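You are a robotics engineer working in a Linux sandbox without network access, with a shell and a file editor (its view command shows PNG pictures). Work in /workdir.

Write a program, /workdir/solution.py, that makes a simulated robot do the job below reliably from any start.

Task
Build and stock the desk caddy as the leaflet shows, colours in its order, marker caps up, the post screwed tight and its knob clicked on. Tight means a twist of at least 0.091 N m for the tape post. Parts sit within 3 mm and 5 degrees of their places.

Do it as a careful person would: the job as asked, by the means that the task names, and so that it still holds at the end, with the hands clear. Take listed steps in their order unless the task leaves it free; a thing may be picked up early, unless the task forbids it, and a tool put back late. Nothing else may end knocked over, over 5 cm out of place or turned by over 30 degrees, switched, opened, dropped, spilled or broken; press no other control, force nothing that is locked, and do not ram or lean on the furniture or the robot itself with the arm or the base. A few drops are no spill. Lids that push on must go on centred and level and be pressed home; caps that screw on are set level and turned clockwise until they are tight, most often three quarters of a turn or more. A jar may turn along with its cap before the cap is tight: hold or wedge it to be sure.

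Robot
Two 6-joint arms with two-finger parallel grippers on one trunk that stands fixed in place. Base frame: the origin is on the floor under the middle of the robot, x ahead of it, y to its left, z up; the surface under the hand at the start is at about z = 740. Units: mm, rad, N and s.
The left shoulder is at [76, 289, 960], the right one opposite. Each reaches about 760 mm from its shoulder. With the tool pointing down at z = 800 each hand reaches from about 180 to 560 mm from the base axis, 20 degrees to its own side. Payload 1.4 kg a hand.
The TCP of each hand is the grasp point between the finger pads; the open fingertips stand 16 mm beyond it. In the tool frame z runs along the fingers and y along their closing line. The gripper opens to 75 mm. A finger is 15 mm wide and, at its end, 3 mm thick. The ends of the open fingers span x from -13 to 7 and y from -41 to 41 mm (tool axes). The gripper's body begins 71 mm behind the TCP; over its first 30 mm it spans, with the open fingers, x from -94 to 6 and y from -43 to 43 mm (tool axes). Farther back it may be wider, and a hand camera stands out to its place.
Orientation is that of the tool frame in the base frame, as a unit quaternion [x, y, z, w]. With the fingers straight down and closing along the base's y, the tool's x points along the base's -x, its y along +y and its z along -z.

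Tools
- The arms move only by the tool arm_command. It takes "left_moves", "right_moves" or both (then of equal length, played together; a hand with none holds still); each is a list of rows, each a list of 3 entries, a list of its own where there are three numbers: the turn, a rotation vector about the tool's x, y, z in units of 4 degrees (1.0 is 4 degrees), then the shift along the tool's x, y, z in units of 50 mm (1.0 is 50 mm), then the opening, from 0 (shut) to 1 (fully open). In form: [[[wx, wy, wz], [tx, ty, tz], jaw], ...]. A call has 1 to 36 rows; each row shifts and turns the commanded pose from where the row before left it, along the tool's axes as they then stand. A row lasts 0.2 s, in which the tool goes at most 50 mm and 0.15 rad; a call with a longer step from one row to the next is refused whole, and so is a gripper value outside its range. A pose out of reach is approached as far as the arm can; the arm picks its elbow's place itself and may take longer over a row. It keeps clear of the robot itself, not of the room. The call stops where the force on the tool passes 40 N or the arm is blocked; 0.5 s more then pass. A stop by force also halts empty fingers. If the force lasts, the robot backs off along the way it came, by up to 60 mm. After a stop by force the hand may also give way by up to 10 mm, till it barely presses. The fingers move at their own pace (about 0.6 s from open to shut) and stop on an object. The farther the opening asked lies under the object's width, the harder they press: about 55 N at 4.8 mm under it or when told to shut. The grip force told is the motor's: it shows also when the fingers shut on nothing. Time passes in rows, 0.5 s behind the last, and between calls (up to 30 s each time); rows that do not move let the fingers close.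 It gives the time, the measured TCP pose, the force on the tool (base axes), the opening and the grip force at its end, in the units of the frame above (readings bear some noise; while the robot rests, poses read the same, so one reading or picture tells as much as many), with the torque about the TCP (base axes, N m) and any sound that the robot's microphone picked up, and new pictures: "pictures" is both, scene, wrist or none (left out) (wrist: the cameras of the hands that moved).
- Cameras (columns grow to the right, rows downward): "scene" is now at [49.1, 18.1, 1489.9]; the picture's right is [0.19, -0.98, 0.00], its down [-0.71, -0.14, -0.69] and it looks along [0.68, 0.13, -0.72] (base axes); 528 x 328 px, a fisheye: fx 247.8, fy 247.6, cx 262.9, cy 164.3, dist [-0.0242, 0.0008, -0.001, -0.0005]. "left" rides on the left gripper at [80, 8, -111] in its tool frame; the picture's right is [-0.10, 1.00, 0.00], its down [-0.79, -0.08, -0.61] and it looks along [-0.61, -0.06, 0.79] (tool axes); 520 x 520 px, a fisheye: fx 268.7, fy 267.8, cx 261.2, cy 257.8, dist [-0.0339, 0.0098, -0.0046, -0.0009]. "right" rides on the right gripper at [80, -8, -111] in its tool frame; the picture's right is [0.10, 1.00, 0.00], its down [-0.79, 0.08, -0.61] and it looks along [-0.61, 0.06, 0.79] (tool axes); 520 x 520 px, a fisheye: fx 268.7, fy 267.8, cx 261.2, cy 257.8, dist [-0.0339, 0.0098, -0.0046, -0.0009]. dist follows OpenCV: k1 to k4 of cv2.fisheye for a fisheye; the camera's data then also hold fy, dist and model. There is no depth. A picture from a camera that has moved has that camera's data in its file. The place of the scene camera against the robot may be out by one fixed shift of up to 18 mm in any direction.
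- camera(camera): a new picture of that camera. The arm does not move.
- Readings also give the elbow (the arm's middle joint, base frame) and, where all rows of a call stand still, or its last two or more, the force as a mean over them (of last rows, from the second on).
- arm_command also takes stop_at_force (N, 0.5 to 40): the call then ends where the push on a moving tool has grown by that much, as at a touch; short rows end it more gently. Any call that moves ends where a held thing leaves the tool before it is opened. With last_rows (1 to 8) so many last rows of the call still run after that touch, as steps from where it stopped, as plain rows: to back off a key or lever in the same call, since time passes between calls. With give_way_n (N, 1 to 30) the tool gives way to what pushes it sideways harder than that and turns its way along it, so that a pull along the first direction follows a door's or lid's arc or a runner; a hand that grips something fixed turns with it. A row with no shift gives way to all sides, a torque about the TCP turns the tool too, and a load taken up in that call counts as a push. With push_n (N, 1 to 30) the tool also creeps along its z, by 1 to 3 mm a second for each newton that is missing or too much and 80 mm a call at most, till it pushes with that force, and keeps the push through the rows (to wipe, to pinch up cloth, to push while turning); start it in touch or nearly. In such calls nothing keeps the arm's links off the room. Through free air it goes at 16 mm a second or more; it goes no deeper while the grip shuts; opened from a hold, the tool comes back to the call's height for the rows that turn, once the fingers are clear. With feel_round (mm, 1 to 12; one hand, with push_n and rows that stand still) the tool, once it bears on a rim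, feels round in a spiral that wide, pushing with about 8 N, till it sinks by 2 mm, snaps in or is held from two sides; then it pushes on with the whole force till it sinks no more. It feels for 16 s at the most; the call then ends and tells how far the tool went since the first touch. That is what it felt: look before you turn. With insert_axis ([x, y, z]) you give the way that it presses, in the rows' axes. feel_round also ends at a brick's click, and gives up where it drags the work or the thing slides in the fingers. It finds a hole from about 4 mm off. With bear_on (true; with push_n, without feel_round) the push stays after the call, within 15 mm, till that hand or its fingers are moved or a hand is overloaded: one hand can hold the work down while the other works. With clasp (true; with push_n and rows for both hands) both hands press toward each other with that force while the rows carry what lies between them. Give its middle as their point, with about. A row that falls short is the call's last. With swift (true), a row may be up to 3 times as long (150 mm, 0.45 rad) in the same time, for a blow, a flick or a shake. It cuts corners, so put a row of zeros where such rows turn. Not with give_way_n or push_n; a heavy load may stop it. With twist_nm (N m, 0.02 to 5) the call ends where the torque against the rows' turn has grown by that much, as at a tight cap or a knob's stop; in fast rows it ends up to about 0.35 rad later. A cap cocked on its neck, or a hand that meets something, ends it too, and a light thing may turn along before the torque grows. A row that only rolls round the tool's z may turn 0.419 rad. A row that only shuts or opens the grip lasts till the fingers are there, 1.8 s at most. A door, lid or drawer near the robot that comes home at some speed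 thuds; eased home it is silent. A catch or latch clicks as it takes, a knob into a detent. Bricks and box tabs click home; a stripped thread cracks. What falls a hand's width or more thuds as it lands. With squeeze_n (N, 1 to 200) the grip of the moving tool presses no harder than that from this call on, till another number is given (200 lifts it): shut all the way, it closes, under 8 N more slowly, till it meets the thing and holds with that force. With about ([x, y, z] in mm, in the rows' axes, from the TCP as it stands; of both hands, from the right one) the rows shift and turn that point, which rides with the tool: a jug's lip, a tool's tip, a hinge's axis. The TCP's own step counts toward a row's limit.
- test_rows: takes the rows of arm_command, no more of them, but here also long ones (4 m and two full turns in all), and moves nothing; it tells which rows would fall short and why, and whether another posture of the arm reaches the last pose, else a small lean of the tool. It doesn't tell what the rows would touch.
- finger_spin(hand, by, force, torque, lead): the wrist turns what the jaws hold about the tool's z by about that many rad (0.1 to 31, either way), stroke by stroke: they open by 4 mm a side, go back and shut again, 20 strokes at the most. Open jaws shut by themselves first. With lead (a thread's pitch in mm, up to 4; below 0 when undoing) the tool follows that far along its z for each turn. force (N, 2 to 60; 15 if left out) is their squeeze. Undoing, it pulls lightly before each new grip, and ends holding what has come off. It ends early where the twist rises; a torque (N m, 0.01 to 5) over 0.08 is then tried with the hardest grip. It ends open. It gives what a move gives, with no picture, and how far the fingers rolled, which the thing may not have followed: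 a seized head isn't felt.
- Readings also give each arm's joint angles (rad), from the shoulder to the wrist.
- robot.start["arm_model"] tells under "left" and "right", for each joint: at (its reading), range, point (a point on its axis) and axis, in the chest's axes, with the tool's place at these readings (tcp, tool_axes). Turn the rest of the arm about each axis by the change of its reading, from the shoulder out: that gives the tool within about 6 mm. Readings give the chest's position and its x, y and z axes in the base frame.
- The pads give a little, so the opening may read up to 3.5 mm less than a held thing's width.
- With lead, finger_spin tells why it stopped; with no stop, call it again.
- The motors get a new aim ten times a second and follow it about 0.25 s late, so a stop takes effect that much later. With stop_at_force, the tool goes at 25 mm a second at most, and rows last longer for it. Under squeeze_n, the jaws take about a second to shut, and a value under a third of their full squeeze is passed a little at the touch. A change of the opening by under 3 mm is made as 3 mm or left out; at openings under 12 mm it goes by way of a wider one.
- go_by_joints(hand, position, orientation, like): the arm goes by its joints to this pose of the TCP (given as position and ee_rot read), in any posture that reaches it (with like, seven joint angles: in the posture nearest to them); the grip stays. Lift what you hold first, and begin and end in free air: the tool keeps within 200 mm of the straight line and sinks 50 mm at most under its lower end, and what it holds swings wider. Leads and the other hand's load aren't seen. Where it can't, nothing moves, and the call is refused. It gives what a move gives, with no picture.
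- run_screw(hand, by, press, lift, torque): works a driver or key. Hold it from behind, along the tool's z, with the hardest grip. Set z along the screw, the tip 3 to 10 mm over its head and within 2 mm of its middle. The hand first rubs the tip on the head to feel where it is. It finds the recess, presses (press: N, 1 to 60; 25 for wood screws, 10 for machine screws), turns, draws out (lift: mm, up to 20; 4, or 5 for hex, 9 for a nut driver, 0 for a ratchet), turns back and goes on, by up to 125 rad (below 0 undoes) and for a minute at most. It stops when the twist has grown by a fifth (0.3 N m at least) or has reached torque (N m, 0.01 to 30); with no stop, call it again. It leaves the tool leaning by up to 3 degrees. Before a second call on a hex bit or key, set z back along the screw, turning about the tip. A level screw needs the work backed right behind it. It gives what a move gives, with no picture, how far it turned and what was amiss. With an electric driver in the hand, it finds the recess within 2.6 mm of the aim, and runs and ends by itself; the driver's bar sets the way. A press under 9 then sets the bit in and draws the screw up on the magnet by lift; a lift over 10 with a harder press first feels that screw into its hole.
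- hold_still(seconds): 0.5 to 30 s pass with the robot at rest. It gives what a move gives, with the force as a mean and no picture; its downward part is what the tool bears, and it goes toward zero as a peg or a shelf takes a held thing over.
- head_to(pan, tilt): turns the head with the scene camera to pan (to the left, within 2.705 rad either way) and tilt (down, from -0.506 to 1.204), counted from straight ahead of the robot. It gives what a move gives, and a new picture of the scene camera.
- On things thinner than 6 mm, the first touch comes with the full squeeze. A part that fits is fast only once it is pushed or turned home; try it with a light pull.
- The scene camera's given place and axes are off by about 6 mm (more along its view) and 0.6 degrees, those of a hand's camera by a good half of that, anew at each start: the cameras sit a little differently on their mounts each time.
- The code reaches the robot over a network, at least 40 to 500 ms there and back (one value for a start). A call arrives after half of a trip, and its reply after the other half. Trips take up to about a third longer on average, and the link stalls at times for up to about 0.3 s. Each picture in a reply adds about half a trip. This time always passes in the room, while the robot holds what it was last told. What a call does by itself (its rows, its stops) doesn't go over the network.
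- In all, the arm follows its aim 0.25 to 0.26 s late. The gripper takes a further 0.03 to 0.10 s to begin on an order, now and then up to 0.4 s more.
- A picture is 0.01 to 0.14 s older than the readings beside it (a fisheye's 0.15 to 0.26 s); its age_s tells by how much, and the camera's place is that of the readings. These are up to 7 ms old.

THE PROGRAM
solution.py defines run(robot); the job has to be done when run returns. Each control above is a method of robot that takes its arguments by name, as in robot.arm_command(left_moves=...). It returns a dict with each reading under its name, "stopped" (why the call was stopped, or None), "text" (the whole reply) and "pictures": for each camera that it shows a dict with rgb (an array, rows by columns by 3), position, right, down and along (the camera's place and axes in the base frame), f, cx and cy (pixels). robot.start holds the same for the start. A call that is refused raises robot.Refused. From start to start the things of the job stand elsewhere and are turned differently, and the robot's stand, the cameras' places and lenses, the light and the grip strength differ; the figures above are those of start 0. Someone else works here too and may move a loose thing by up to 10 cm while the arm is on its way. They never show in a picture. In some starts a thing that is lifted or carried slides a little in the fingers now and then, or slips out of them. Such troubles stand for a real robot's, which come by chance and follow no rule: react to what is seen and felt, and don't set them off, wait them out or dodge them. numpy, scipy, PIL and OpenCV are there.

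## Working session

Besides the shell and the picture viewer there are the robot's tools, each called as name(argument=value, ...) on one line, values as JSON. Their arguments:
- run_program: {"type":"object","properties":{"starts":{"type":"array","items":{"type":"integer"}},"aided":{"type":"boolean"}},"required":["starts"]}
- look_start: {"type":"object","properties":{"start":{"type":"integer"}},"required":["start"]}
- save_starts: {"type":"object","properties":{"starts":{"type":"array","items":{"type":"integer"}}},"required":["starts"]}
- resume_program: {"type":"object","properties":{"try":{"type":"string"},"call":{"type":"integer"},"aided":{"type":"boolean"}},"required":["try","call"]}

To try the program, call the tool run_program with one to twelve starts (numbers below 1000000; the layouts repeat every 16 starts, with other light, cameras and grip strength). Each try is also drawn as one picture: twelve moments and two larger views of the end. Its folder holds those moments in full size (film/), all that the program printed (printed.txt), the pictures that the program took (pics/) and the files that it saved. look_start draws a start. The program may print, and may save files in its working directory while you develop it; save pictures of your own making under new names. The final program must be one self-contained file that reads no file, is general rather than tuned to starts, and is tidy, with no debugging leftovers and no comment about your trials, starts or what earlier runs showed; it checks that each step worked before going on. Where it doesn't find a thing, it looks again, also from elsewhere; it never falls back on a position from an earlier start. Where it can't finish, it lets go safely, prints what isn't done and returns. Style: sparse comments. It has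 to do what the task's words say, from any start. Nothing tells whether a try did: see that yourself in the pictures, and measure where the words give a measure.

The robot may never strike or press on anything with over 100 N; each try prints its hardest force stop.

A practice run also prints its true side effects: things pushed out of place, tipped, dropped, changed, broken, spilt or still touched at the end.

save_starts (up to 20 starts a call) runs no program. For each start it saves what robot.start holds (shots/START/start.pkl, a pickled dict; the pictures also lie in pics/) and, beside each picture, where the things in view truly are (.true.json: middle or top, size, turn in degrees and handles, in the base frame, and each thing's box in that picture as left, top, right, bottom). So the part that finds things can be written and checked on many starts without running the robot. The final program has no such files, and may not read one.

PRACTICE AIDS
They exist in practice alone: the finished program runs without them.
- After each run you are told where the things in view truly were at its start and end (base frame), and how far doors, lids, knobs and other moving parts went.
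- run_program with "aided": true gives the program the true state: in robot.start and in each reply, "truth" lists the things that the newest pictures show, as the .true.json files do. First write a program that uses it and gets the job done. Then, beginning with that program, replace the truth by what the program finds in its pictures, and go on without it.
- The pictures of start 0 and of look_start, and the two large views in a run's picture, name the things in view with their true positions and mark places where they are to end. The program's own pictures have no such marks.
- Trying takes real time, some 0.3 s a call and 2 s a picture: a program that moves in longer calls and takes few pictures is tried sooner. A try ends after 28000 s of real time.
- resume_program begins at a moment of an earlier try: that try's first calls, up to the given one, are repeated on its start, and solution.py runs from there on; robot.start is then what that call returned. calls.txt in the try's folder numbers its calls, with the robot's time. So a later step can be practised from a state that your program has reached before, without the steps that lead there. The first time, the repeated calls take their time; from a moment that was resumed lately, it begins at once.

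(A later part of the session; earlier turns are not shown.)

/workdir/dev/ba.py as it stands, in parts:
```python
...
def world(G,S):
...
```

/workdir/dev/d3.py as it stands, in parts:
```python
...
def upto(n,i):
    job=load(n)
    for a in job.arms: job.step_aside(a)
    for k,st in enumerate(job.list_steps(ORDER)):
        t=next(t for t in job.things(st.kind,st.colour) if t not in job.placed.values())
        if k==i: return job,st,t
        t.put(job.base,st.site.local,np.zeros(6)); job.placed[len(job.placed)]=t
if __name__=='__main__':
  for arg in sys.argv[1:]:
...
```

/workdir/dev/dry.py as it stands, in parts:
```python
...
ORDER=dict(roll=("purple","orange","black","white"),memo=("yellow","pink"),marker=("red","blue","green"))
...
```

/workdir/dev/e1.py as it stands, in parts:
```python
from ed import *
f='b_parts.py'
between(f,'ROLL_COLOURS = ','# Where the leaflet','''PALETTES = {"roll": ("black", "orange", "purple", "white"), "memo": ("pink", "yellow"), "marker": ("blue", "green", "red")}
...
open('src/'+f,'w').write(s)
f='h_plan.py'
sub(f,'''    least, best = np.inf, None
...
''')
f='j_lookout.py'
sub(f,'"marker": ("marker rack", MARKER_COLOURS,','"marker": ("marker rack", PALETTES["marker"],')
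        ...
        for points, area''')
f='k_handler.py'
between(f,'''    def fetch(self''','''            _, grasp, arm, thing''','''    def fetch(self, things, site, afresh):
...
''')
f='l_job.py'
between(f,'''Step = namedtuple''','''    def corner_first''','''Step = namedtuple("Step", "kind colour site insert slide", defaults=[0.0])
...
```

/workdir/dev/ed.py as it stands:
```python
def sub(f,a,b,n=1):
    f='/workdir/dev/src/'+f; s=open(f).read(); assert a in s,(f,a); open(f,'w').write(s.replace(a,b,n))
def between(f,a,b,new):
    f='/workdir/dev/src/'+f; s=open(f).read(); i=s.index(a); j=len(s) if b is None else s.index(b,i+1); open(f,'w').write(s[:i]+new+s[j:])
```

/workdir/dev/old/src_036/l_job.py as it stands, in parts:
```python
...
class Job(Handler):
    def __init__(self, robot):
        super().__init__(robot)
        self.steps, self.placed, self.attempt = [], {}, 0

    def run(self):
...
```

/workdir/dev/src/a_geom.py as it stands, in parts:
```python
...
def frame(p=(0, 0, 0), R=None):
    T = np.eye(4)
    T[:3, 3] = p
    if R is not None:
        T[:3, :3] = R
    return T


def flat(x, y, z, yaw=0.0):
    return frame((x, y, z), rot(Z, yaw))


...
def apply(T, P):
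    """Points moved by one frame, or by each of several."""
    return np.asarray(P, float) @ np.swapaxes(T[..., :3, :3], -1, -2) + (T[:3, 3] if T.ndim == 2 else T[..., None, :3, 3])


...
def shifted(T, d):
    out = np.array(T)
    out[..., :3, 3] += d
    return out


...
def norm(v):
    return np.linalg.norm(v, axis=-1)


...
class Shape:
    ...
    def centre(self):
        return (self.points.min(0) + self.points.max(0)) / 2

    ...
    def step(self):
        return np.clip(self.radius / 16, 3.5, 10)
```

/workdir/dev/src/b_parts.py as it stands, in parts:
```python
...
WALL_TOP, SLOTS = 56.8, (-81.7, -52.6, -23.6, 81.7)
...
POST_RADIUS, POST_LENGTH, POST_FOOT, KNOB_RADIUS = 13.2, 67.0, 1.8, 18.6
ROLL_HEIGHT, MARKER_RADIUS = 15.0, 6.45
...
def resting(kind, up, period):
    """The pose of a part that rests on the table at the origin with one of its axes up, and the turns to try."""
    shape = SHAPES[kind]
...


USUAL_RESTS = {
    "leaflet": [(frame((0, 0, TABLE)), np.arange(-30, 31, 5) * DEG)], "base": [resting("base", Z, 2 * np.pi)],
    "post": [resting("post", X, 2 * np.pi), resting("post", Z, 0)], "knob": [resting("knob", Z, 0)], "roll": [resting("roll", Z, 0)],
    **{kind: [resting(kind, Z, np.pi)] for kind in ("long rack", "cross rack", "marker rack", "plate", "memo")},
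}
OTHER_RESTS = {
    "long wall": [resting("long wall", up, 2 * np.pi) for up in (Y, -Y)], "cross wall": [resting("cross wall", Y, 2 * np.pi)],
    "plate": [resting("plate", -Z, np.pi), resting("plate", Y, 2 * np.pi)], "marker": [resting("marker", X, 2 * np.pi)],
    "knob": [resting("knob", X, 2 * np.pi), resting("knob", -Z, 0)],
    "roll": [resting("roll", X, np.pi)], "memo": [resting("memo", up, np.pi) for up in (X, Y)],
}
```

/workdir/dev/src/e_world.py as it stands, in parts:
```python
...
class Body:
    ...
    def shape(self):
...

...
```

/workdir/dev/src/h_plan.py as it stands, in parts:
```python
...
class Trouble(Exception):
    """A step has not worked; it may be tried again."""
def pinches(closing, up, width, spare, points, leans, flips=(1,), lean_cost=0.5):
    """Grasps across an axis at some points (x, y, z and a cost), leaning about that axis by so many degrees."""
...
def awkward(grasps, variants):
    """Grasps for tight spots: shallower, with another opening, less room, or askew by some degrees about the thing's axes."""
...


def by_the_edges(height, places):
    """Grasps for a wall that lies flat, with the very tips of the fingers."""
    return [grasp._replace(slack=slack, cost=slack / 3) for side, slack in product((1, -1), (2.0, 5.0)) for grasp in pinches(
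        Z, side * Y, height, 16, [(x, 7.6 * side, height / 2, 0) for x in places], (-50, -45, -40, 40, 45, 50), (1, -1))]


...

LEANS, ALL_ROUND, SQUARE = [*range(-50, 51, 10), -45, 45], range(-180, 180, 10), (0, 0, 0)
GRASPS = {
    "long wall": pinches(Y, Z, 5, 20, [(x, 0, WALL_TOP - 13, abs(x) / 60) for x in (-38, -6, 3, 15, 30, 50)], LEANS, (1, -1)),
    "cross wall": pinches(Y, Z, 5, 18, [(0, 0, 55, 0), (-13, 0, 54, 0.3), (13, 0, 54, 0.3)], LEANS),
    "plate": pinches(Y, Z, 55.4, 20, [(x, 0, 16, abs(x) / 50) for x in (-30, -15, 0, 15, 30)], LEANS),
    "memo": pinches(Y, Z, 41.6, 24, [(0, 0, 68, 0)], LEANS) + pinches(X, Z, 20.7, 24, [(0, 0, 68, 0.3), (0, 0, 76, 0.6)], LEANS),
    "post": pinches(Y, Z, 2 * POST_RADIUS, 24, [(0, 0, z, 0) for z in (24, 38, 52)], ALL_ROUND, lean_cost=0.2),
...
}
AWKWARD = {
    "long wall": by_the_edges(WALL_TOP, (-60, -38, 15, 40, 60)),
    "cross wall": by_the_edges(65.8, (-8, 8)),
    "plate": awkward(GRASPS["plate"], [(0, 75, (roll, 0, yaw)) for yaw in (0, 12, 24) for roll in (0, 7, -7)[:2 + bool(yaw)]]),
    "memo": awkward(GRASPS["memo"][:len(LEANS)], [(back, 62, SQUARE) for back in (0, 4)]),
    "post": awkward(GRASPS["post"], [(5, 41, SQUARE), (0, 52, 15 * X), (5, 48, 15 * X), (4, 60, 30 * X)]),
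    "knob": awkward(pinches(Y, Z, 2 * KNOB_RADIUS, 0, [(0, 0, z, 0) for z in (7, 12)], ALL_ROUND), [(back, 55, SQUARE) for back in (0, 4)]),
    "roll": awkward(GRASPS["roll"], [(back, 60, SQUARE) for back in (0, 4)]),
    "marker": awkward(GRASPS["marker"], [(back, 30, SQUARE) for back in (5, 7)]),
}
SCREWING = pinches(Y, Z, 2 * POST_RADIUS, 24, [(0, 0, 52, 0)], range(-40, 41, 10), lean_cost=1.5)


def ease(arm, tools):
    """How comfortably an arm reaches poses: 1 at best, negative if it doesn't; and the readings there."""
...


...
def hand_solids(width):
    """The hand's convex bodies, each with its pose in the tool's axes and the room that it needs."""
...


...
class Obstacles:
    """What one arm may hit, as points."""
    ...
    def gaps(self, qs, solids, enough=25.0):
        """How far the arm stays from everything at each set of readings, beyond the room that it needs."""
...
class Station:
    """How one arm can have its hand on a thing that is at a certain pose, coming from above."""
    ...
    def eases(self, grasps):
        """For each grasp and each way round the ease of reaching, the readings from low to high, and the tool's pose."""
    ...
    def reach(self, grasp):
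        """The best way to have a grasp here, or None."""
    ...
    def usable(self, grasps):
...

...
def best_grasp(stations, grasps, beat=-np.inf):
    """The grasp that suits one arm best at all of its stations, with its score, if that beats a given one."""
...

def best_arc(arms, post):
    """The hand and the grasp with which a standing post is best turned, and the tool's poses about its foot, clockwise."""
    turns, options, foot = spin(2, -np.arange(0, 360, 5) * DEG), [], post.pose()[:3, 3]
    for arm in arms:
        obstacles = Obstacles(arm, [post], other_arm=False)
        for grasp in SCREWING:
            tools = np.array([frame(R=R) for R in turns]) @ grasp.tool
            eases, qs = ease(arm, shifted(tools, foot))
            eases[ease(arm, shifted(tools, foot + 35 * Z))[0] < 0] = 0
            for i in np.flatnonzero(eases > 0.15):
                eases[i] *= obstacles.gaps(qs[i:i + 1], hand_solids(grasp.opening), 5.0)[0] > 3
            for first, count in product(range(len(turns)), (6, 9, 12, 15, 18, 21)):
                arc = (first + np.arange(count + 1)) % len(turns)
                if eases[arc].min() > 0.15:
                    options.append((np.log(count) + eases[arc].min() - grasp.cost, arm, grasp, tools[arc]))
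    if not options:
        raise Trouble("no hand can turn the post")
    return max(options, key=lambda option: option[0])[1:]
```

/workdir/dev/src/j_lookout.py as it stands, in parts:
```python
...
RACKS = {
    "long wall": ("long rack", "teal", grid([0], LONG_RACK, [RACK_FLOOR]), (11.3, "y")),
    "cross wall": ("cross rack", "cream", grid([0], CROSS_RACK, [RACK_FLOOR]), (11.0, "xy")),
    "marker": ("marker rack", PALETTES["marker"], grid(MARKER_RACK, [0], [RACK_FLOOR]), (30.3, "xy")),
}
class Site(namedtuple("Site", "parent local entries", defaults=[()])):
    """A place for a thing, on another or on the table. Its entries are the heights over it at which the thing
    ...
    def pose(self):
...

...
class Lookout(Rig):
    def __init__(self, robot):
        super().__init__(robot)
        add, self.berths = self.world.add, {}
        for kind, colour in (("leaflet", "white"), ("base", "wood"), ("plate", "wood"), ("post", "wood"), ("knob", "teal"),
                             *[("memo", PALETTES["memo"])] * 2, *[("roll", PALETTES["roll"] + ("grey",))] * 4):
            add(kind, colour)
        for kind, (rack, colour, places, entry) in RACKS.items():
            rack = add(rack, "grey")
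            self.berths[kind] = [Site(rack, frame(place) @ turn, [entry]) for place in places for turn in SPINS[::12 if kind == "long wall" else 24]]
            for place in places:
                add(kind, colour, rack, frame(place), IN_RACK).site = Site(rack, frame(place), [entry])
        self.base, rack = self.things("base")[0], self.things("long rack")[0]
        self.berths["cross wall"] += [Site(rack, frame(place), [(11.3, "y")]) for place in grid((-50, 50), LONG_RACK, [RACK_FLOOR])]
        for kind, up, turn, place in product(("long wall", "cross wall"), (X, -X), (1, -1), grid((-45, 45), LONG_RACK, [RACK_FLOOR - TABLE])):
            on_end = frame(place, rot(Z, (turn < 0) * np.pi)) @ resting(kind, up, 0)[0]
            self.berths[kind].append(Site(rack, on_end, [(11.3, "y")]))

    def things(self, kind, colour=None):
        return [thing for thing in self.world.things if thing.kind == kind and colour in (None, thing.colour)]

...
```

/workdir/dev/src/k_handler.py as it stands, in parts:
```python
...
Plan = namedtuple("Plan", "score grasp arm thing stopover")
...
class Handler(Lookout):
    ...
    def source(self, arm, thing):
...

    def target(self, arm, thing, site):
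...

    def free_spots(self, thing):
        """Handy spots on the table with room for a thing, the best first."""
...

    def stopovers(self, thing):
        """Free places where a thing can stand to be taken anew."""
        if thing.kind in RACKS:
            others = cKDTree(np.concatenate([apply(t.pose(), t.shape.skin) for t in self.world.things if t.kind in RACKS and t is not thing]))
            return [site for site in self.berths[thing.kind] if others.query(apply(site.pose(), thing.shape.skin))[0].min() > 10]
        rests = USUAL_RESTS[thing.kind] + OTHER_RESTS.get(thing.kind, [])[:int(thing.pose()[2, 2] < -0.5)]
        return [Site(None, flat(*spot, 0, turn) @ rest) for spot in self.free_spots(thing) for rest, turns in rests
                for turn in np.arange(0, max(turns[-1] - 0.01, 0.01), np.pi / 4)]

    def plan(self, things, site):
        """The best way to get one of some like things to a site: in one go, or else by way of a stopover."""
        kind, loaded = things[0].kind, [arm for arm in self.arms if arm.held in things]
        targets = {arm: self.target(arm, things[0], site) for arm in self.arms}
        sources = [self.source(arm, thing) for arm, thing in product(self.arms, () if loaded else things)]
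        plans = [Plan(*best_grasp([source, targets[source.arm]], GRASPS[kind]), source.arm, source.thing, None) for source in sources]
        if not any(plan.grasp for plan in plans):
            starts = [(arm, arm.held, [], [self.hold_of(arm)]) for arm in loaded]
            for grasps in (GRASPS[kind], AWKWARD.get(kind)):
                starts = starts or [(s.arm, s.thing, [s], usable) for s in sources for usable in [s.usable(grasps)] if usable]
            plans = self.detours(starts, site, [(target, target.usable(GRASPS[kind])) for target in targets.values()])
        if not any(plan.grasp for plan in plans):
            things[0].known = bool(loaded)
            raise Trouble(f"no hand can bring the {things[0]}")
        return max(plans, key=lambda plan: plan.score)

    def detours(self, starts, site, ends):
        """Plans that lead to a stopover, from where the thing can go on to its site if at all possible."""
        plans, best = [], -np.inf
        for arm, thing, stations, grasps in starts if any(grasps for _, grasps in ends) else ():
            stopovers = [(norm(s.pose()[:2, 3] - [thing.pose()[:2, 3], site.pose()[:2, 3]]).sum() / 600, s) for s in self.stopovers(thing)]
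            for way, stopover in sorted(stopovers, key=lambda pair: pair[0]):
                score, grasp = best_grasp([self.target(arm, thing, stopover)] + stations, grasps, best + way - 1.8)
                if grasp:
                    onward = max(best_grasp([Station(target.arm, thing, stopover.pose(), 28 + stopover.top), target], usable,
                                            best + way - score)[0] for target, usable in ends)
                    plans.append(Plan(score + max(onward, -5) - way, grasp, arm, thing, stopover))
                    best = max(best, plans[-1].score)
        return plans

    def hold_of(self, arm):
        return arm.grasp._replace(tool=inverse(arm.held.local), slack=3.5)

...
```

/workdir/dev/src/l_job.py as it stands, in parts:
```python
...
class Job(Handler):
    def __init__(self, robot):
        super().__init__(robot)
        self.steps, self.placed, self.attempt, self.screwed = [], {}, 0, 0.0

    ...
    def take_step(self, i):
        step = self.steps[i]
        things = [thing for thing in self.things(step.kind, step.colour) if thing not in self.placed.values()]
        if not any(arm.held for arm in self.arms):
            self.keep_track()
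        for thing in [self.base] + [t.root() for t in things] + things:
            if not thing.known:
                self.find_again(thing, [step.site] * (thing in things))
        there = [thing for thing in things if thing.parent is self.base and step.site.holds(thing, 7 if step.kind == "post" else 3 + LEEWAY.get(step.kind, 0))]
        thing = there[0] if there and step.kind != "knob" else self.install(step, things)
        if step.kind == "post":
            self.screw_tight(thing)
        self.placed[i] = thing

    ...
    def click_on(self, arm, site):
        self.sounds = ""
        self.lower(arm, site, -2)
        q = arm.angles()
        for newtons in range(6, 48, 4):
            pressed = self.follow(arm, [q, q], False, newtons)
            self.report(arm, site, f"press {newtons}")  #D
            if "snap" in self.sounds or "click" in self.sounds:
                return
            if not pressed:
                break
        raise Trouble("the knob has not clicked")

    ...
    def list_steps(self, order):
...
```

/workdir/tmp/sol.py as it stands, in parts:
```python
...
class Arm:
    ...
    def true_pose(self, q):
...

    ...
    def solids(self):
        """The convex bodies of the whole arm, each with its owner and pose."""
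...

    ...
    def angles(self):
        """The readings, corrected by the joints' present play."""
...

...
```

```bash
cd /workdir/dev; cat > _e.py <<'EOF'
from ed import *
sub('l_job.py','thing = there[0] if there and step.kind != "knob" else','thing = there[0] if there and (step.kind != "knob" or self.clicked) else')
sub('l_job.py','self.steps, self.placed, self.attempt, self.screwed = [], {}, 0, 0.0','self.steps, self.placed, self.attempt = [], {}, 0\n        self.screwed, self.clicked = 0.0, False')
sub('l_job.py','''            if "snap" in self.sounds or "click" in self.sounds:
                return
''','''            self.clicked = "snap" in self.sounds or "click" in self.sounds
            if self.clicked:
                return
''')
EOF
python _e.py; cat > d7.py <<'EOF'
from d3 import *
def fallen(n,i,seed,verbose=False):
    job,st,t=upto(n,i); rng=np.random.default_rng(seed); job.steps=job.list_steps(ORDER); LOG['f']=sys.stdout if verbose else None
    rests=OTHER_RESTS[t.kind]; k=rng.integers(len(rests)); a,b=t.centre(),st.site.pose()[:3,3]
    for _ in range(200):
        p=a+rng.random()*(b-a)+rng.normal(size=3)*40; pose=flat(p[0],p[1],0,rng.uniform(0,7))@rests[k][0]
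        P=apply(pose,t.shape.skin); O=Obstacles(job.arms[0],[t],other_arm=False)
        if O.tree.query(P)[0].min()>6 and P[:,0].min()>190: break
    t.put(None,pose,np.zeros(6)); t.site=None; out=[]; plan=job.plan; t0=time.time()
    things=job.things; job.things=lambda kind,colour=None:[t] if kind==t.kind else things(kind,colour)
    def logged(*a,**k):
        p=plan(*a,**k); out.append('%s%.1f%s'%(p.arm.name[0].upper(),p.score,'*'*bool(p.stopover))); return p
    job.plan=logged
    try: job.take_step(i)
    except Trouble as e: out.append('!!'+str(e)[:24])
    print(n,t.kind,k,fmt(p[:2]),'%.0fs'%(time.time()-t0),*out,*job.warn,flush=True)
    return job,st,t,pose
if __name__=='__main__':
    for a in sys.argv[1:]:
        i,lo,hi=map(int,a.split(':'))
        for n in range(lo,hi): fallen(n%16,i,n+100*i)
EOF
export OMP_NUM_THREADS=1; (timeout 560 python d7.py 1:0:10 14:0:6 12:0:6 > ../tmp/o1 2>&1 & timeout 560 python d7.py 3:0:10 16:0:6 6:0:4 9:0:3 > ../tmp/o2 2>&1; wait); cat ../tmp/o1 ../tmp/o2 | cut -c1-120
```

```text
0 long wall 1 (406.4 -30.1) 10s R-4.1* L-4.1* L-4.1* L-4.1* L-4.1* L-4.1* !!the long wall can't be h
1 long wall 0 (424.7 68.3) 16s R0.0* !!no free way for the righ
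2 long wall 0 (253.7 -157.3) 1s !!no hand can bring the lo
3 long wall 1 (360.3 66.9) 6s L-4.9* R2.8* L1.7
4 long wall 1 (404.7 20.7) 9s L-5.3* L-4.1* L-4.1* L-4.1* L-4.1* L-4.1* !!the long wall can't be h
5 long wall 0 (427.6 112.5) 4s R1.3* L1.5
6 long wall 1 (239.5 127.8) 2s L-0.9* !!no hand can bring the lo
7 long wall 0 (337.2 -18.1) 3s R0.1* R1.3
8 long wall 0 (327.6 97.9) 8s R-4.3* R-3.8* R-3.8* R-3.8* R-3.8* R-3.8* !!the long wall can't be h
9 long wall 1 (510.2 214.9) 1s !!no hand can bring the lo
0 memo 0 (274.1 225.0) 0s !!no hand can bring the pi
1 memo 1 (477.0 338.7) 0s !!no hand can bring the pi
2 memo 0 (568.8 120.6) 2s L1.0* R1.5
3 memo 1 (380.8 297.6) 1s L0.4* L0.4
4 memo 1 (319.4 187.3) 0s !!no hand can bring the pi
5 memo 0 (269.1 385.3) 0s !!no hand can bring the pi
0 knob 1 (239.6 -207.0) 10s R-0.9* R1.0
1 knob 1 (418.8 -269.6) 8s R-0.7* R1.1
2 knob 1 (358.0 -370.7) 6s R-0.7* R1.0
3 knob 1 (434.8 -69.4) 10s R-0.7* L1.1
4 knob 1 (402.9 -267.2) 8s R-0.6* R1.0
5 knob 0 (269.1 -365.2) 1s R1.0
0 cross wall 0 (333.9 227.8) 0s !!no hand can bring the cr
1 cross wall 0 (576.3 119.7) 1s !!no hand can bring the cr
2 cross wall 0 (357.5 50.9) 3s R0.8* R1.1
3 cross wall 0 (615.8 337.2) 0s !!no hand can bring the cr
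4 cross wall 0 (475.3 207.6) 0s !!no hand can bring the cr
5 cross wall 0 (476.6 239.4) 0s !!no hand can bring the cr
6 cross wall 0 (510.3 216.4) 0s !!no hand can bring the cr
7 cross wall 0 (523.0 26.7) 14s R-6.7* !!no free way for the righ
8 cross wall 0 (336.4 67.5) 1s !!no hand can bring the cr
9 cross wall 0 (555.8 378.2) 0s !!no hand can bring the cr
0 marker 0 (483.1 -211.9) 4s R1.0* R1.7
1 marker 0 (455.2 -261.8) 2s !!no hand can bring the bl
2 marker 0 (392.1 -299.9) 2s !!no hand can bring the bl
3 marker 0 (451.0 131.4) 4s R-0.3* R1.3
4 marker 0 (409.3 -121.7) 2s !!no hand can bring the bl
5 marker 0 (443.1 -125.5) 4s R0.8* R1.4
0 plate 0 (391.7 342.2) 1s !!no hand can bring the pl
1 plate 0 (431.8 314.6) 1s !!no hand can bring the pl
2 plate 0 (296.3 38.6) 1s !!no hand can bring the pl
3 plate 0 (380.3 366.7) 0s !!no hand can bring the pl
0 roll 0 (397.5 -211.9) 1s !!no hand can bring the or
1 roll 0 (427.9 -210.8) 1s !!no hand can bring the or
2 roll 0 (304.6 -277.9) 1s !!no hand can bring the or
```

```bash
cd /workdir/dev; cat > _e.py <<'EOF'
from ed import *
between('k_handler.py','    def stopovers(','    def hold_of(','''    def stopovers(self, thing):
        """Free places where a thing can be left to be taken anew; one that has fallen over may also be left lying."""
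        rests = USUAL_RESTS.get(thing.kind, []) + OTHER_RESTS.get(thing.kind, []) * bool(thing.pose()[2, 2] < 0.9)
        sites = [Site(None, flat(*spot, 0, turn) @ rest) for spot in self.free_spots(thing) for rest, turns in rests
                 for turn in np.arange(0, max(turns[-1] - 0.01, 0.01), np.pi / 4)]
        others = cKDTree(np.concatenate([apply(t.pose(), t.shape.skin) for t in self.world.things if t.kind in RACKS and t is not thing]))
        return [site for site in self.berths.get(thing.kind, []) if others.query(apply(site.pose(), thing.shape.skin))[0].min() > 10] + sites

    def plan(self, things, site):
        """The best way to get one of some like things to a site: in one go, or else by way of as few stopovers as will do."""
        kind, loaded = things[0].kind, [arm for arm in self.arms if arm.held in things]
        targets = {arm: self.target(arm, things[0], site) for arm in self.arms}
        sources = [self.source(arm, thing) for arm, thing in product(self.arms, () if loaded else things)]
        plans = [Plan(*best_grasp([source, targets[source.arm]], GRASPS[kind]), source.arm, source.thing, None) for source in sources]
        for level in range(5):
            if any(plan.grasp for plan in plans):
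                return max(plans, key=lambda plan: plan.score)
            grasps = GRASPS[kind] + AWKWARD[kind] * (level > 0)
            if level == 0:
                ends = {arm: leading_to([(targets[arm], 0.0)], grasps) for arm in self.arms}
            elif level > 1:
                stones = self.stepping_stones(things[0], ends)
                ends = {arm: leading_to([(self.target(arm, things[0], s), worth - 2) for worth, s in stones], grasps) for arm in self.arms}
            starts = [(arm, arm.held, [], [self.hold_of(arm)]) for arm in loaded] + [(s.arm, s.thing, [s], s.usable(grasps)) for s in sources]
            plans = self.detours(starts, site, ends)
        things[0].known = bool(loaded)
        raise Trouble(f"no hand can bring the {things[0]}")

    @staticmethod
    def onward(thing, stopover, ends, beat=-np.inf):
        """How well a thing can be taken from a stopover with one of the grasps that lead on."""
        return max(best_grasp([Station(arm, thing, stopover.pose(), 28 + stopover.top)], grasps, beat)[0] for arm, grasps in ends.items())

    def stepping_stones(self, thing, ends):
        """For each attitude the few stopovers from where a thing goes on best, each with its worth."""
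        groups = {}
        for stopover in self.stopovers(thing):
            group = groups.setdefault(tuple(stopover.pose()[2, :3].round()), [(-np.inf, None)] * 4)
            group[0] = max(group[0], (self.onward(thing, stopover, ends, group[0][0]), stopover), key=lambda stone: stone[0])
            group.sort(key=lambda stone: stone[0])
        return [stone for group in groups.values() for stone in group if stone[1]]

    def detours(self, starts, site, ends):
        """Plans that lead to a stopover from where the thing can go on."""
        plans, best = [], -np.inf
        hope = max((0.9 - grasp.cost for grasps in ends.values() for grasp in grasps), default=None)
        for arm, thing, stations, grasps in starts:
            stopovers = self.stopovers(thing) if grasps and hope is not None else []
            ways = [norm(s.pose()[:2, 3] - [thing.pose()[:2, 3], site.pose()[:2, 3]]).sum() / 600 + (s.pose()[2, 2] < 0.9) / 4 for s in stopovers]
            for way, stopover in sorted(zip(ways, stopovers), key=lambda pair: pair[0]):
                score, grasp = best_grasp([self.target(arm, thing, stopover)] + stations, grasps, best + way - hope)
                score += self.onward(thing, stopover, ends, best + way - score) - way if grasp else 0
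                if score > best:
                    plans, best = [Plan(score, grasp, arm, thing, stopover)], score
        return plans

''')
sub('h_plan.py','def best_arc(','''def leading_to(stations, grasps):
    """The grasps that suit one of some stations, each given with its worth; their costs then take that into account."""
    costs = {}
    for station, worth in stations:
        for grasp in station.usable(grasps):
            costs[id(grasp)] = min(costs.get(id(grasp), np.inf), grasp.cost - worth - station.reach(grasp).score)
    return [grasp._replace(cost=costs[id(grasp)]) for grasp in grasps if id(grasp) in costs]


def best_arc(''')
between('h_plan.py','AWKWARD = {','SCREWING','''AWKWARD = {
    "long wall": by_the_edges(WALL_TOP, (-60, -38, 15, 40, 60)),
    "cross wall": by_the_edges(65.8, (-8, 8)),
    "plate": awkward(GRASPS["plate"], [(0, 75, (roll, 0, yaw)) for yaw in (0, 12, 24) for roll in (0, 7, -7)[:2 + bool(yaw)]])
    + awkward(pinches(Y, Z, 55.4, 0, [(x, 0, z, 0) for x, z in ((-30, 5), (0, 5), (30, 5), (-35, 11), (35, 11))], ALL_ROUND), [(0, 75, SQUARE)]),
    "memo": [grasp for axis, width in ((Y, 41.6), (X, 20.7)) for grasp in awkward(
        pinches(axis, Z, width, 0, [(0, 0, z, 0) for z in (45, 68)], ALL_ROUND), [(back, width + 20, SQUARE) for back in (0, 4)])],
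    "post": awkward(GRASPS["post"], [(5, 41, SQUARE), (0, 52, 15 * X), (5, 48, 15 * X), (4, 60, 30 * X)]),
    "knob": awkward(pinches(Y, Z, 2 * KNOB_RADIUS, 0, [(0, 0, z, 0) for z in (7, 12)], ALL_ROUND), [(back, 55, SQUARE) for back in (0, 4)]),
    "roll": awkward(pinches(Y, Z, 42, 0, [(0, 0, z, 0) for z in (8, 12.5)], ALL_ROUND), [(back, 60, SQUARE) for back in (0, 4)]),
    "marker": awkward(pinches(Y, Z, 2 * MARKER_RADIUS, 0, [(0, 0, z, 0) for z in (70, 98)], ALL_ROUND), [(back, 30, SQUARE) for back in (4, 6.5)]),
}
''')
sub('h_plan.py','for x in places], (-50, -45, -40, 40, 45, 50), (1, -1))]','for x in places], (-50, -45, -40, -20, 0, 20, 40, 45, 50), (1, -1))]')
sub('h_plan.py','range(-180, 180, 10), (0, 0, 0)','[*range(-180, 180, 10), -135, -45, 45, 135], (0, 0, 0)')
sub('b_parts.py','resting("plate", Y, 2 * np.pi)]','resting("plate", X, 2 * np.pi)]')
EOF
python _e.py; export OMP_NUM_THREADS=1; (timeout 560 python d7.py 1:0:10 14:0:6 12:0:2 > ../tmp/o1 2>&1 & timeout 560 python d7.py 3:0:10 16:0:6 6:0:2 9:0:3 > ../tmp/o2 2>&1; wait); cat ../tmp/o1 ../tmp/o2 | cut -c1-120
```

```text
0 long wall 1 (406.4 -30.1) 14s R-0.8* R-0.0* R0.0
1 long wall 0 (424.7 68.3) 16s R-0.2* !!no free way for the righ
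2 long wall 0 (253.7 -157.3) 21s L-2.9* L-0.4* R0.7
3 long wall 1 (360.3 66.9) 16s L1.0* R2.8* L1.7
4 long wall 1 (404.7 20.7) 12s L-1.1* L1.6* L1.7
5 long wall 0 (427.6 112.5) 4s R1.0* L1.5
6 long wall 1 (239.5 127.8) 37s L-1.1* !!no hand can bring the lo
7 long wall 0 (337.2 -18.1) 4s R-0.2* R1.3
8 long wall 0 (327.6 97.9) 36s R-1.0* !!no hand can bring the lo
9 long wall 1 (510.2 214.9) 35s !!no hand can bring the lo
0 memo 0 (274.1 225.0) 2s L0.9* L1.5
1 memo 1 (477.0 338.7) 7s L-0.5* L1.4
2 memo 0 (568.8 120.6) 4s L1.0* R1.5
3 memo 1 (380.8 297.6) 1s L0.4* L0.4
4 memo 1 (319.4 187.3) 15s L-0.9* L1.7* L1.5
5 memo 0 (269.1 385.3) 2s L1.0* L1.4
0 knob 1 (239.6 -207.0) 18s R-1.2* R1.0
1 knob 1 (418.8 -269.6) 15s R-0.9* R1.1
0 cross wall 0 (333.9 227.8) 12s !!no hand can bring the cr
1 cross wall 0 (576.3 119.7) 15s !!no hand can bring the cr
2 cross wall 0 (357.5 50.9) 5s R0.6* R1.1
3 cross wall 0 (615.8 337.2) 15s L-0.2* L1.0* R2.6* L1.6
4 cross wall 0 (475.3 207.6) 18s !!no hand can bring the cr
5 cross wall 0 (476.6 239.4) 23s !!no hand can bring the cr
6 cross wall 0 (510.3 216.4) 17s !!no hand can bring the cr
7 cross wall 0 (523.0 26.7) 21s R-1.5* !!no free way for the righ
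8 cross wall 0 (336.4 67.5) 16s !!no hand can bring the cr
9 cross wall 0 (555.8 378.2) 30s !!no hand can bring the cr
0 marker 0 (483.1 -211.9) 7s R1.0* R1.7
1 marker 0 (455.2 -261.8) 43s R-0.6* R1.1* R1.6
2 marker 0 (392.1 -299.9) 108s !!no hand can bring the bl
3 marker 0 (451.0 131.4) 14s R0.6* R1.3
4 marker 0 (409.3 -121.7) 69s L-0.7* R1.2* R1.6
5 marker 0 (443.1 -125.5) 11s R1.2* R1.4
0 plate 0 (391.7 342.2) 4s L0.1* L1.4
1 plate 0 (431.8 314.6) 4s L0.2* L1.3
0 roll 0 (397.5 -211.9) 45s R-1.3* R-0.2* L0.4
1 roll 0 (427.9 -210.8) 10s R0.8* R1.2
2 roll 0 (304.6 -277.9) 16s R1.3* R2.0
```

```bash
cd /workdir/dev; cat > d8.py <<'EOF'
from d7 import *
import lib
pp=lib.plan_path
def spy(arm,goal,solids):
    p=pp(arm,goal,solids)
    if p is None:
        O=Obstacles(arm); ends=np.array([arm.angles(),goal]); print('FAIL',arm.held,traceback.extract_stack()[-3].name,arm.true_pose(ends)[:,:3,3].ravel(),ends.ravel(),O.gaps(ends,solids))
    return p
lib.plan_path=spy
ss=Handler.stepping_stones
def spy2(s,thing,ends):
    r=ss(s,thing,ends); print('   ends',[len(g) for g in ends.values()],'stones',' '.join('%.1f@%d,%d%s'%(w,*x.pose()[:2,3],'xyz'[np.abs(x.pose()[2,:3]).argmax()]) for w,x in r)); return r
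Handler.stepping_stones=spy2
for a in sys.argv[1:]:
    i,n=map(int,a.split(':')); job,st,t,pose=fallen(n%16,i,n+100*i)
    if not t.known:
      for a in job.arms:
        S=job.source(a,t); G=AWKWARD[t.kind]+GRASPS[t.kind]; print('   src',a.name,t.pose()[:3,3],t.pose()[2,:3],len(S.usable(G)))
        if not S.usable(G):
            rows=[]
            for g,e,qs,tools in zip(G,*S.eases(G)):
                for k in np.flatnonzero(e>0):
                    w=why(S,qs[k,0],hand_solids(g.opening)); rows.append((w[0][0] if w else 0,g.slack,'lean %.0f'%np.degrees(np.arccos(-tools[k][2,2])),['%s:%.1f'%x[::-1] for x in w[:3]]))
            for r in sorted(rows,key=lambda r:-r[0])[:1]: print('      ',*r[1:])
EOF
export OMP_NUM_THREADS=1; (timeout 560 python d8.py 3:0 3:4 3:8 3:7 > ../tmp/o1 2>&1 & timeout 560 python d8.py 1:1 1:6 1:9 > ../tmp/o2 2>&1; wait); cat ../tmp/o1 ../tmp/o2 | cut -c1-230
```

```text
   ends [21, 15] stones 1.8@258,-79z 1.8@299,-88z 1.8@475,203z 1.8@473,165z
   ends [24, 30] stones 1.6@321,9z 1.6@258,-79z 1.6@475,203z 1.6@473,165z 0.5@327,36x 0.5@286,45x 0.5@327,36x 0.5@286,45x
   ends [28, 39] stones 1.5@321,9z 1.5@258,-79z 1.5@475,203z 1.5@473,165z -0.3@266,-42x -0.2@307,-51x 0.3@327,36x 0.3@286,45x -0.3@266,-42x -0.2@307,-51x 0.3@327,36x 0.3@286,45x
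0 cross wall 0 (333.9 227.8) 16s !!no hand can bring the cr
   src left [343.06 259.28 742.5 ] [0. 1. 0.] 24
   src right [343.06 259.28 742.5 ] [0. 1. 0.] 0
   ends [21, 12] stones 1.8@310,-3z 1.8@352,0z 1.8@506,308z 1.8@509,270z 0.5@348,38x 0.5@348,38x
   ends [49, 62] stones 1.6@300,95z 1.6@341,99z 1.6@310,-3z 1.6@352,0z 0.1@297,123x 0.1@339,127x 0.1@306,33x 0.3@348,38x 0.1@297,123x 0.1@339,127x 0.1@306,33x 0.3@348,38x
   ends [55, 62] stones 1.5@300,95z 1.5@341,99z 1.5@310,-3z 1.5@352,0z -0.1@306,33x 0.2@346,62x 0.2@348,38x 0.3@304,57x -0.1@306,33x 0.2@346,62x 0.2@348,38x 0.3@304,57x
4 cross wall 0 (475.3 207.6) 26s !!no hand can bring the cr
   src left [477.7  174.86 742.5 ] [0. 1. 0.] 4
   src right [477.7  174.86 742.5 ] [0. 1. 0.] 0
   ends [21, 15] stones 1.8@221,-26z 1.8@263,-24z 1.8@460,268z 1.8@460,230z 0.5@260,37x 0.5@260,37x
   ends [38, 30] stones 1.6@221,-26z 1.6@263,-24z 1.6@460,268z 1.6@460,230z -0.0@261,13x 0.3@215,101x 0.3@257,103x 0.3@260,37x -0.0@261,13x 0.3@215,101x 0.3@257,103x 0.3@260,37x
   ends [42, 39] stones 1.5@221,-26z 1.5@263,-24z 1.5@460,268z 1.5@460,230z -0.2@261,13x 0.1@215,101x 0.1@257,103x 0.1@260,37x -0.2@261,13x 0.1@215,101x 0.1@257,103x 0.1@260,37x
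8 cross wall 0 (336.4 67.5) 19s !!no hand can bring the cr
   src left [339.41 100.11 742.5 ] [0. 1. 0.] 14
   src right [339.41 100.11 742.5 ] [0. 1. 0.] 28
   ends [12, 12] stones 1.4@365,99z 1.4@407,93z 1.4@352,0z 1.4@394,-5z 0.7@348,-27x 0.8@390,-32x 0.7@348,-27x 0.8@390,-32x
FAIL cross wall approach [511.49  31.65 783.46 393.61  90.54 824.97] [ 0.75  1.13  0.91  0.77  2.21  1.07  1.16  0.89  1.58  0.34  2.4  -1.99] [-2.46 18.  ]
7 cross wall 0 (523.0 26.7) 26s R-1.5* !!no free way for the righ
FAIL long wall approach [407.99  78.27 783.46 324.68  22.27 886.39] [ 0.97  1.1   0.96  1.02  2.27  1.49  1.25  0.46  2.06  0.32  2.41 -1.95] [-0.56 18.  ]
1 long wall 0 (424.7 68.3) 22s R-0.2* !!no free way for the righ
   ends [56, 17] stones 1.2@298,130z 1.2@340,137z 1.8@298,130z 1.8@340,137z -0.3@285,202x 0.9@337,154x 1.2@296,146x 1.2@312,58x
   ends [168, 112] stones 1.0@298,130z 1.0@340,137z 1.6@298,130z 1.6@340,137z 0.9@337,154x 1.0@353,65x 1.3@296,146x 1.3@312,58x 0.6@353,65x 0.7@312,58x 1.0@296,146x 1.0@337,154x -1.1@339,-419y -1.1@298,-440y -1.1@489,-419y -1.1@51
   ends [191, 260] stones 0.8@298,130z 0.8@340,137z 1.4@298,130z 1.4@340,137z 0.7@337,154x 0.8@353,65x 1.1@296,146x 1.1@312,58x 0.4@353,65x 0.4@312,58x 0.8@296,146x 0.8@337,154x -1.3@339,-419y -1.3@298,-440y -1.3@489,-419y -1.3@51
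6 long wall 1 (239.5 127.8) 48s L-1.1* !!no hand can bring the lo
   ends [67, 11] stones 1.7@327,92z 1.8@327,92z 1.8@366,79z 1.8@366,79z 1.3@332,108x 1.3@372,95x 1.5@343,10x 1.5@304,23x
   ends [125, 105] stones 1.6@327,92z 1.6@327,92z 1.6@366,79z 1.6@366,79z 1.1@332,108x 1.1@372,95x 1.3@343,10x 1.3@304,23x 1.1@332,108x 1.1@372,95x 1.3@343,10x 1.3@304,23x
   ends [151, 144] stones 1.4@327,92z 1.4@327,92z 1.4@366,79z 1.4@366,79z 0.9@332,108x 0.9@372,95x 1.1@343,10x 1.1@304,23x 0.9@332,108x 0.9@372,95x 1.1@343,10x 1.1@304,23x
9 long wall 1 (510.2 214.9) 36s !!no hand can bring the lo
   src left [482.57 208.39 742.5 ] [ 0. -1.  0.] 21
   src right [482.57 208.39 742.5 ] [ 0. -1.  0.] 0
```

```bash
cd /workdir/dev; cat > d9.py <<'EOF'
from d7 import *
import lib
pp=lib.plan_path
def spy(arm,goal,solids):
    p=pp(arm,goal,solids)
    if p is None:
        O=Obstacles(arm); q=arm.angles()
        class S: pass
        S.arm=arm;S.obstacles=O;S.thing=None
        T=arm.pose()
        for h in (0,10,20,40,80):
            e,q1=ease(arm,shifted(T,h*Z)); print(h,e,O.gaps(q1[None],solids),O.gaps(q1[None],solids[:11]),[x for x in why(S,q1,solids[:11])[:2]])
        print(O.gaps(np.linspace(q,goal,12),solids))
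    return p
lib.plan_path=spy
for a in sys.argv[1:]:
    i,n=map(int,a.split(':')); job,st,t,pose=fallen(n%16,i,n+100*i)
EOF
python d9.py 1:1 | cut -c1-200
```

```text
0 0.8755389469513356 [-0.56] [10.04] [(np.float64(-1.4994227003322256), 's0/long wal')]
10 0.8355382734059049 [-2.38] [16.97] []
20 0.7887703525737568 [-1.49] [17.95] []
40 0.6751742022765105 [3.34] [25.] []
80 0.36983147755886797 [25.] [25.] []
[-0.56 -2.28 -1.86  6.21  7.45  4.56  9.5  15.74  6.64  3.69  9.13 18.  ]
1 long wall 0 (424.7 68.3) 20s R-0.2* !!no free way for the righ
```

```bash
cd /workdir/dev; sed -i 's/for _ in range(200):/O=Obstacles(job.arms[0],[t],other_arm=False)\n    for _ in range(900):/; s/rng.normal(size=3)\*40/rng.normal(size=3)*(30+_\/3)/; s/; O=Obstacles(job.arms\[0\],\[t\],other_arm=False)$//; s/P\[:,0\].min()>190/P[:,0].min()>190 and P[:,0].max()<job.things("leaflet")[0].pose()[0,3]/' d7.py; cat > _e.py <<'EOF'
from ed import *
sub('k_handler.py','''[(-np.inf, None)] * 4)''','''[(-np.inf, None)] * (24 if stopover.parent else 8))''')
between('j_lookout.py','        for kind, up, turn, place in product(','    def things(','''        for kind, (rack, _, places, _) in product(("long wall", "cross wall"), (RACKS["long wall"], RACKS["cross wall"])):
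            for up, turn, place, x in product((X, -X), SPINS[::12], places, (-55, 0, 55) if rack == "long rack" else (0,)):
                on_end = frame(place + (x, 0, -TABLE)) @ turn @ resting(kind, up, 0)[0]
                self.berths[kind].append(Site(self.things(rack)[0], on_end, [(11.3, "y")]))

''')
EOF
python _e.py; export OMP_NUM_THREADS=1; (timeout 570 python d7.py 1:0:8 0:8:14 > ../tmp/o1 2>&1 & timeout 570 python d7.py 3:0:8 2:8:14  > ../tmp/o2 2>&1; wait); cat ../tmp/o1 ../tmp/o2 | cut -c1-120
```

```text
0 long wall 1 (288.8 205.8) 41s L-1.9* L-1.3* R1.1* L1.0
1 long wall 0 (294.0 197.6) 4s R1.7* R0.9
2 long wall 0 (362.5 53.3) 6s R0.5* R0.9
3 long wall 1 (408.0 151.4) 29s L-2.2* L-0.3* !!no free way for the left
4 long wall 1 (348.7 -176.3) 41s R-1.6* R-0.9* L1.5* L1.7
5 long wall 0 (259.5 56.7) 4s R1.0* R0.1
6 long wall 1 (428.0 582.5) 15s L-2.7* L1.1* L1.2
7 long wall 0 (390.4 331.0) 52s !!no hand can bring the lo
8 long wall 1 (328.8 -8.7) 4s L-0.2* L0.8
9 long wall 0 (235.3 192.6) 7s R2.1* L1.5
10 long wall 1 (330.0 473.5) 26s !!no hand can bring the lo
11 long wall 0 (289.3 -121.2) 4s R0.6* L0.7
12 long wall 1 (253.9 312.1) 6s R0.6* L0.8
13 long wall 1 (234.3 -16.1) 26s !!no hand can bring the lo
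0 cross wall 0 (373.9 214.8) 9s L-1.1* L1.5* L1.8
1 cross wall 0 (573.6 123.5) 28s !!no hand can bring the cr
2 cross wall 0 (407.8 48.9) 7s R0.8* R1.2
3 cross wall 0 (464.0 183.0) 8s L1.4* R2.6* L1.6
4 cross wall 0 (394.8 262.0) 16s L-0.2* L0.7* R0.7
5 cross wall 0 (486.4 265.6) 48s !!no hand can bring the cr
6 cross wall 0 (537.9 422.9) 32s L-6.5* L-4.5* L-1.7* L0.0
7 cross wall 0 (384.8 247.0) 38s L-1.4* L-0.9* L1.2* R1.4
8 cross wall 0 (358.2 173.0) 31s L-1.4* L-1.1* L1.7* L1.8
9 cross wall 0 (458.8 356.2) 54s !!no hand can bring the cr
10 cross wall 0 (380.9 233.2) 15s L-3.2* L-0.7* L1.1
11 cross wall 0 (585.4 400.7) 16s L-0.5* R1.4* L1.4
12 cross wall 0 (420.1 302.8) 44s !!no hand can bring the cr
13 cross wall 0 (478.5 414.5) 31s !!no hand can bring the cr
```

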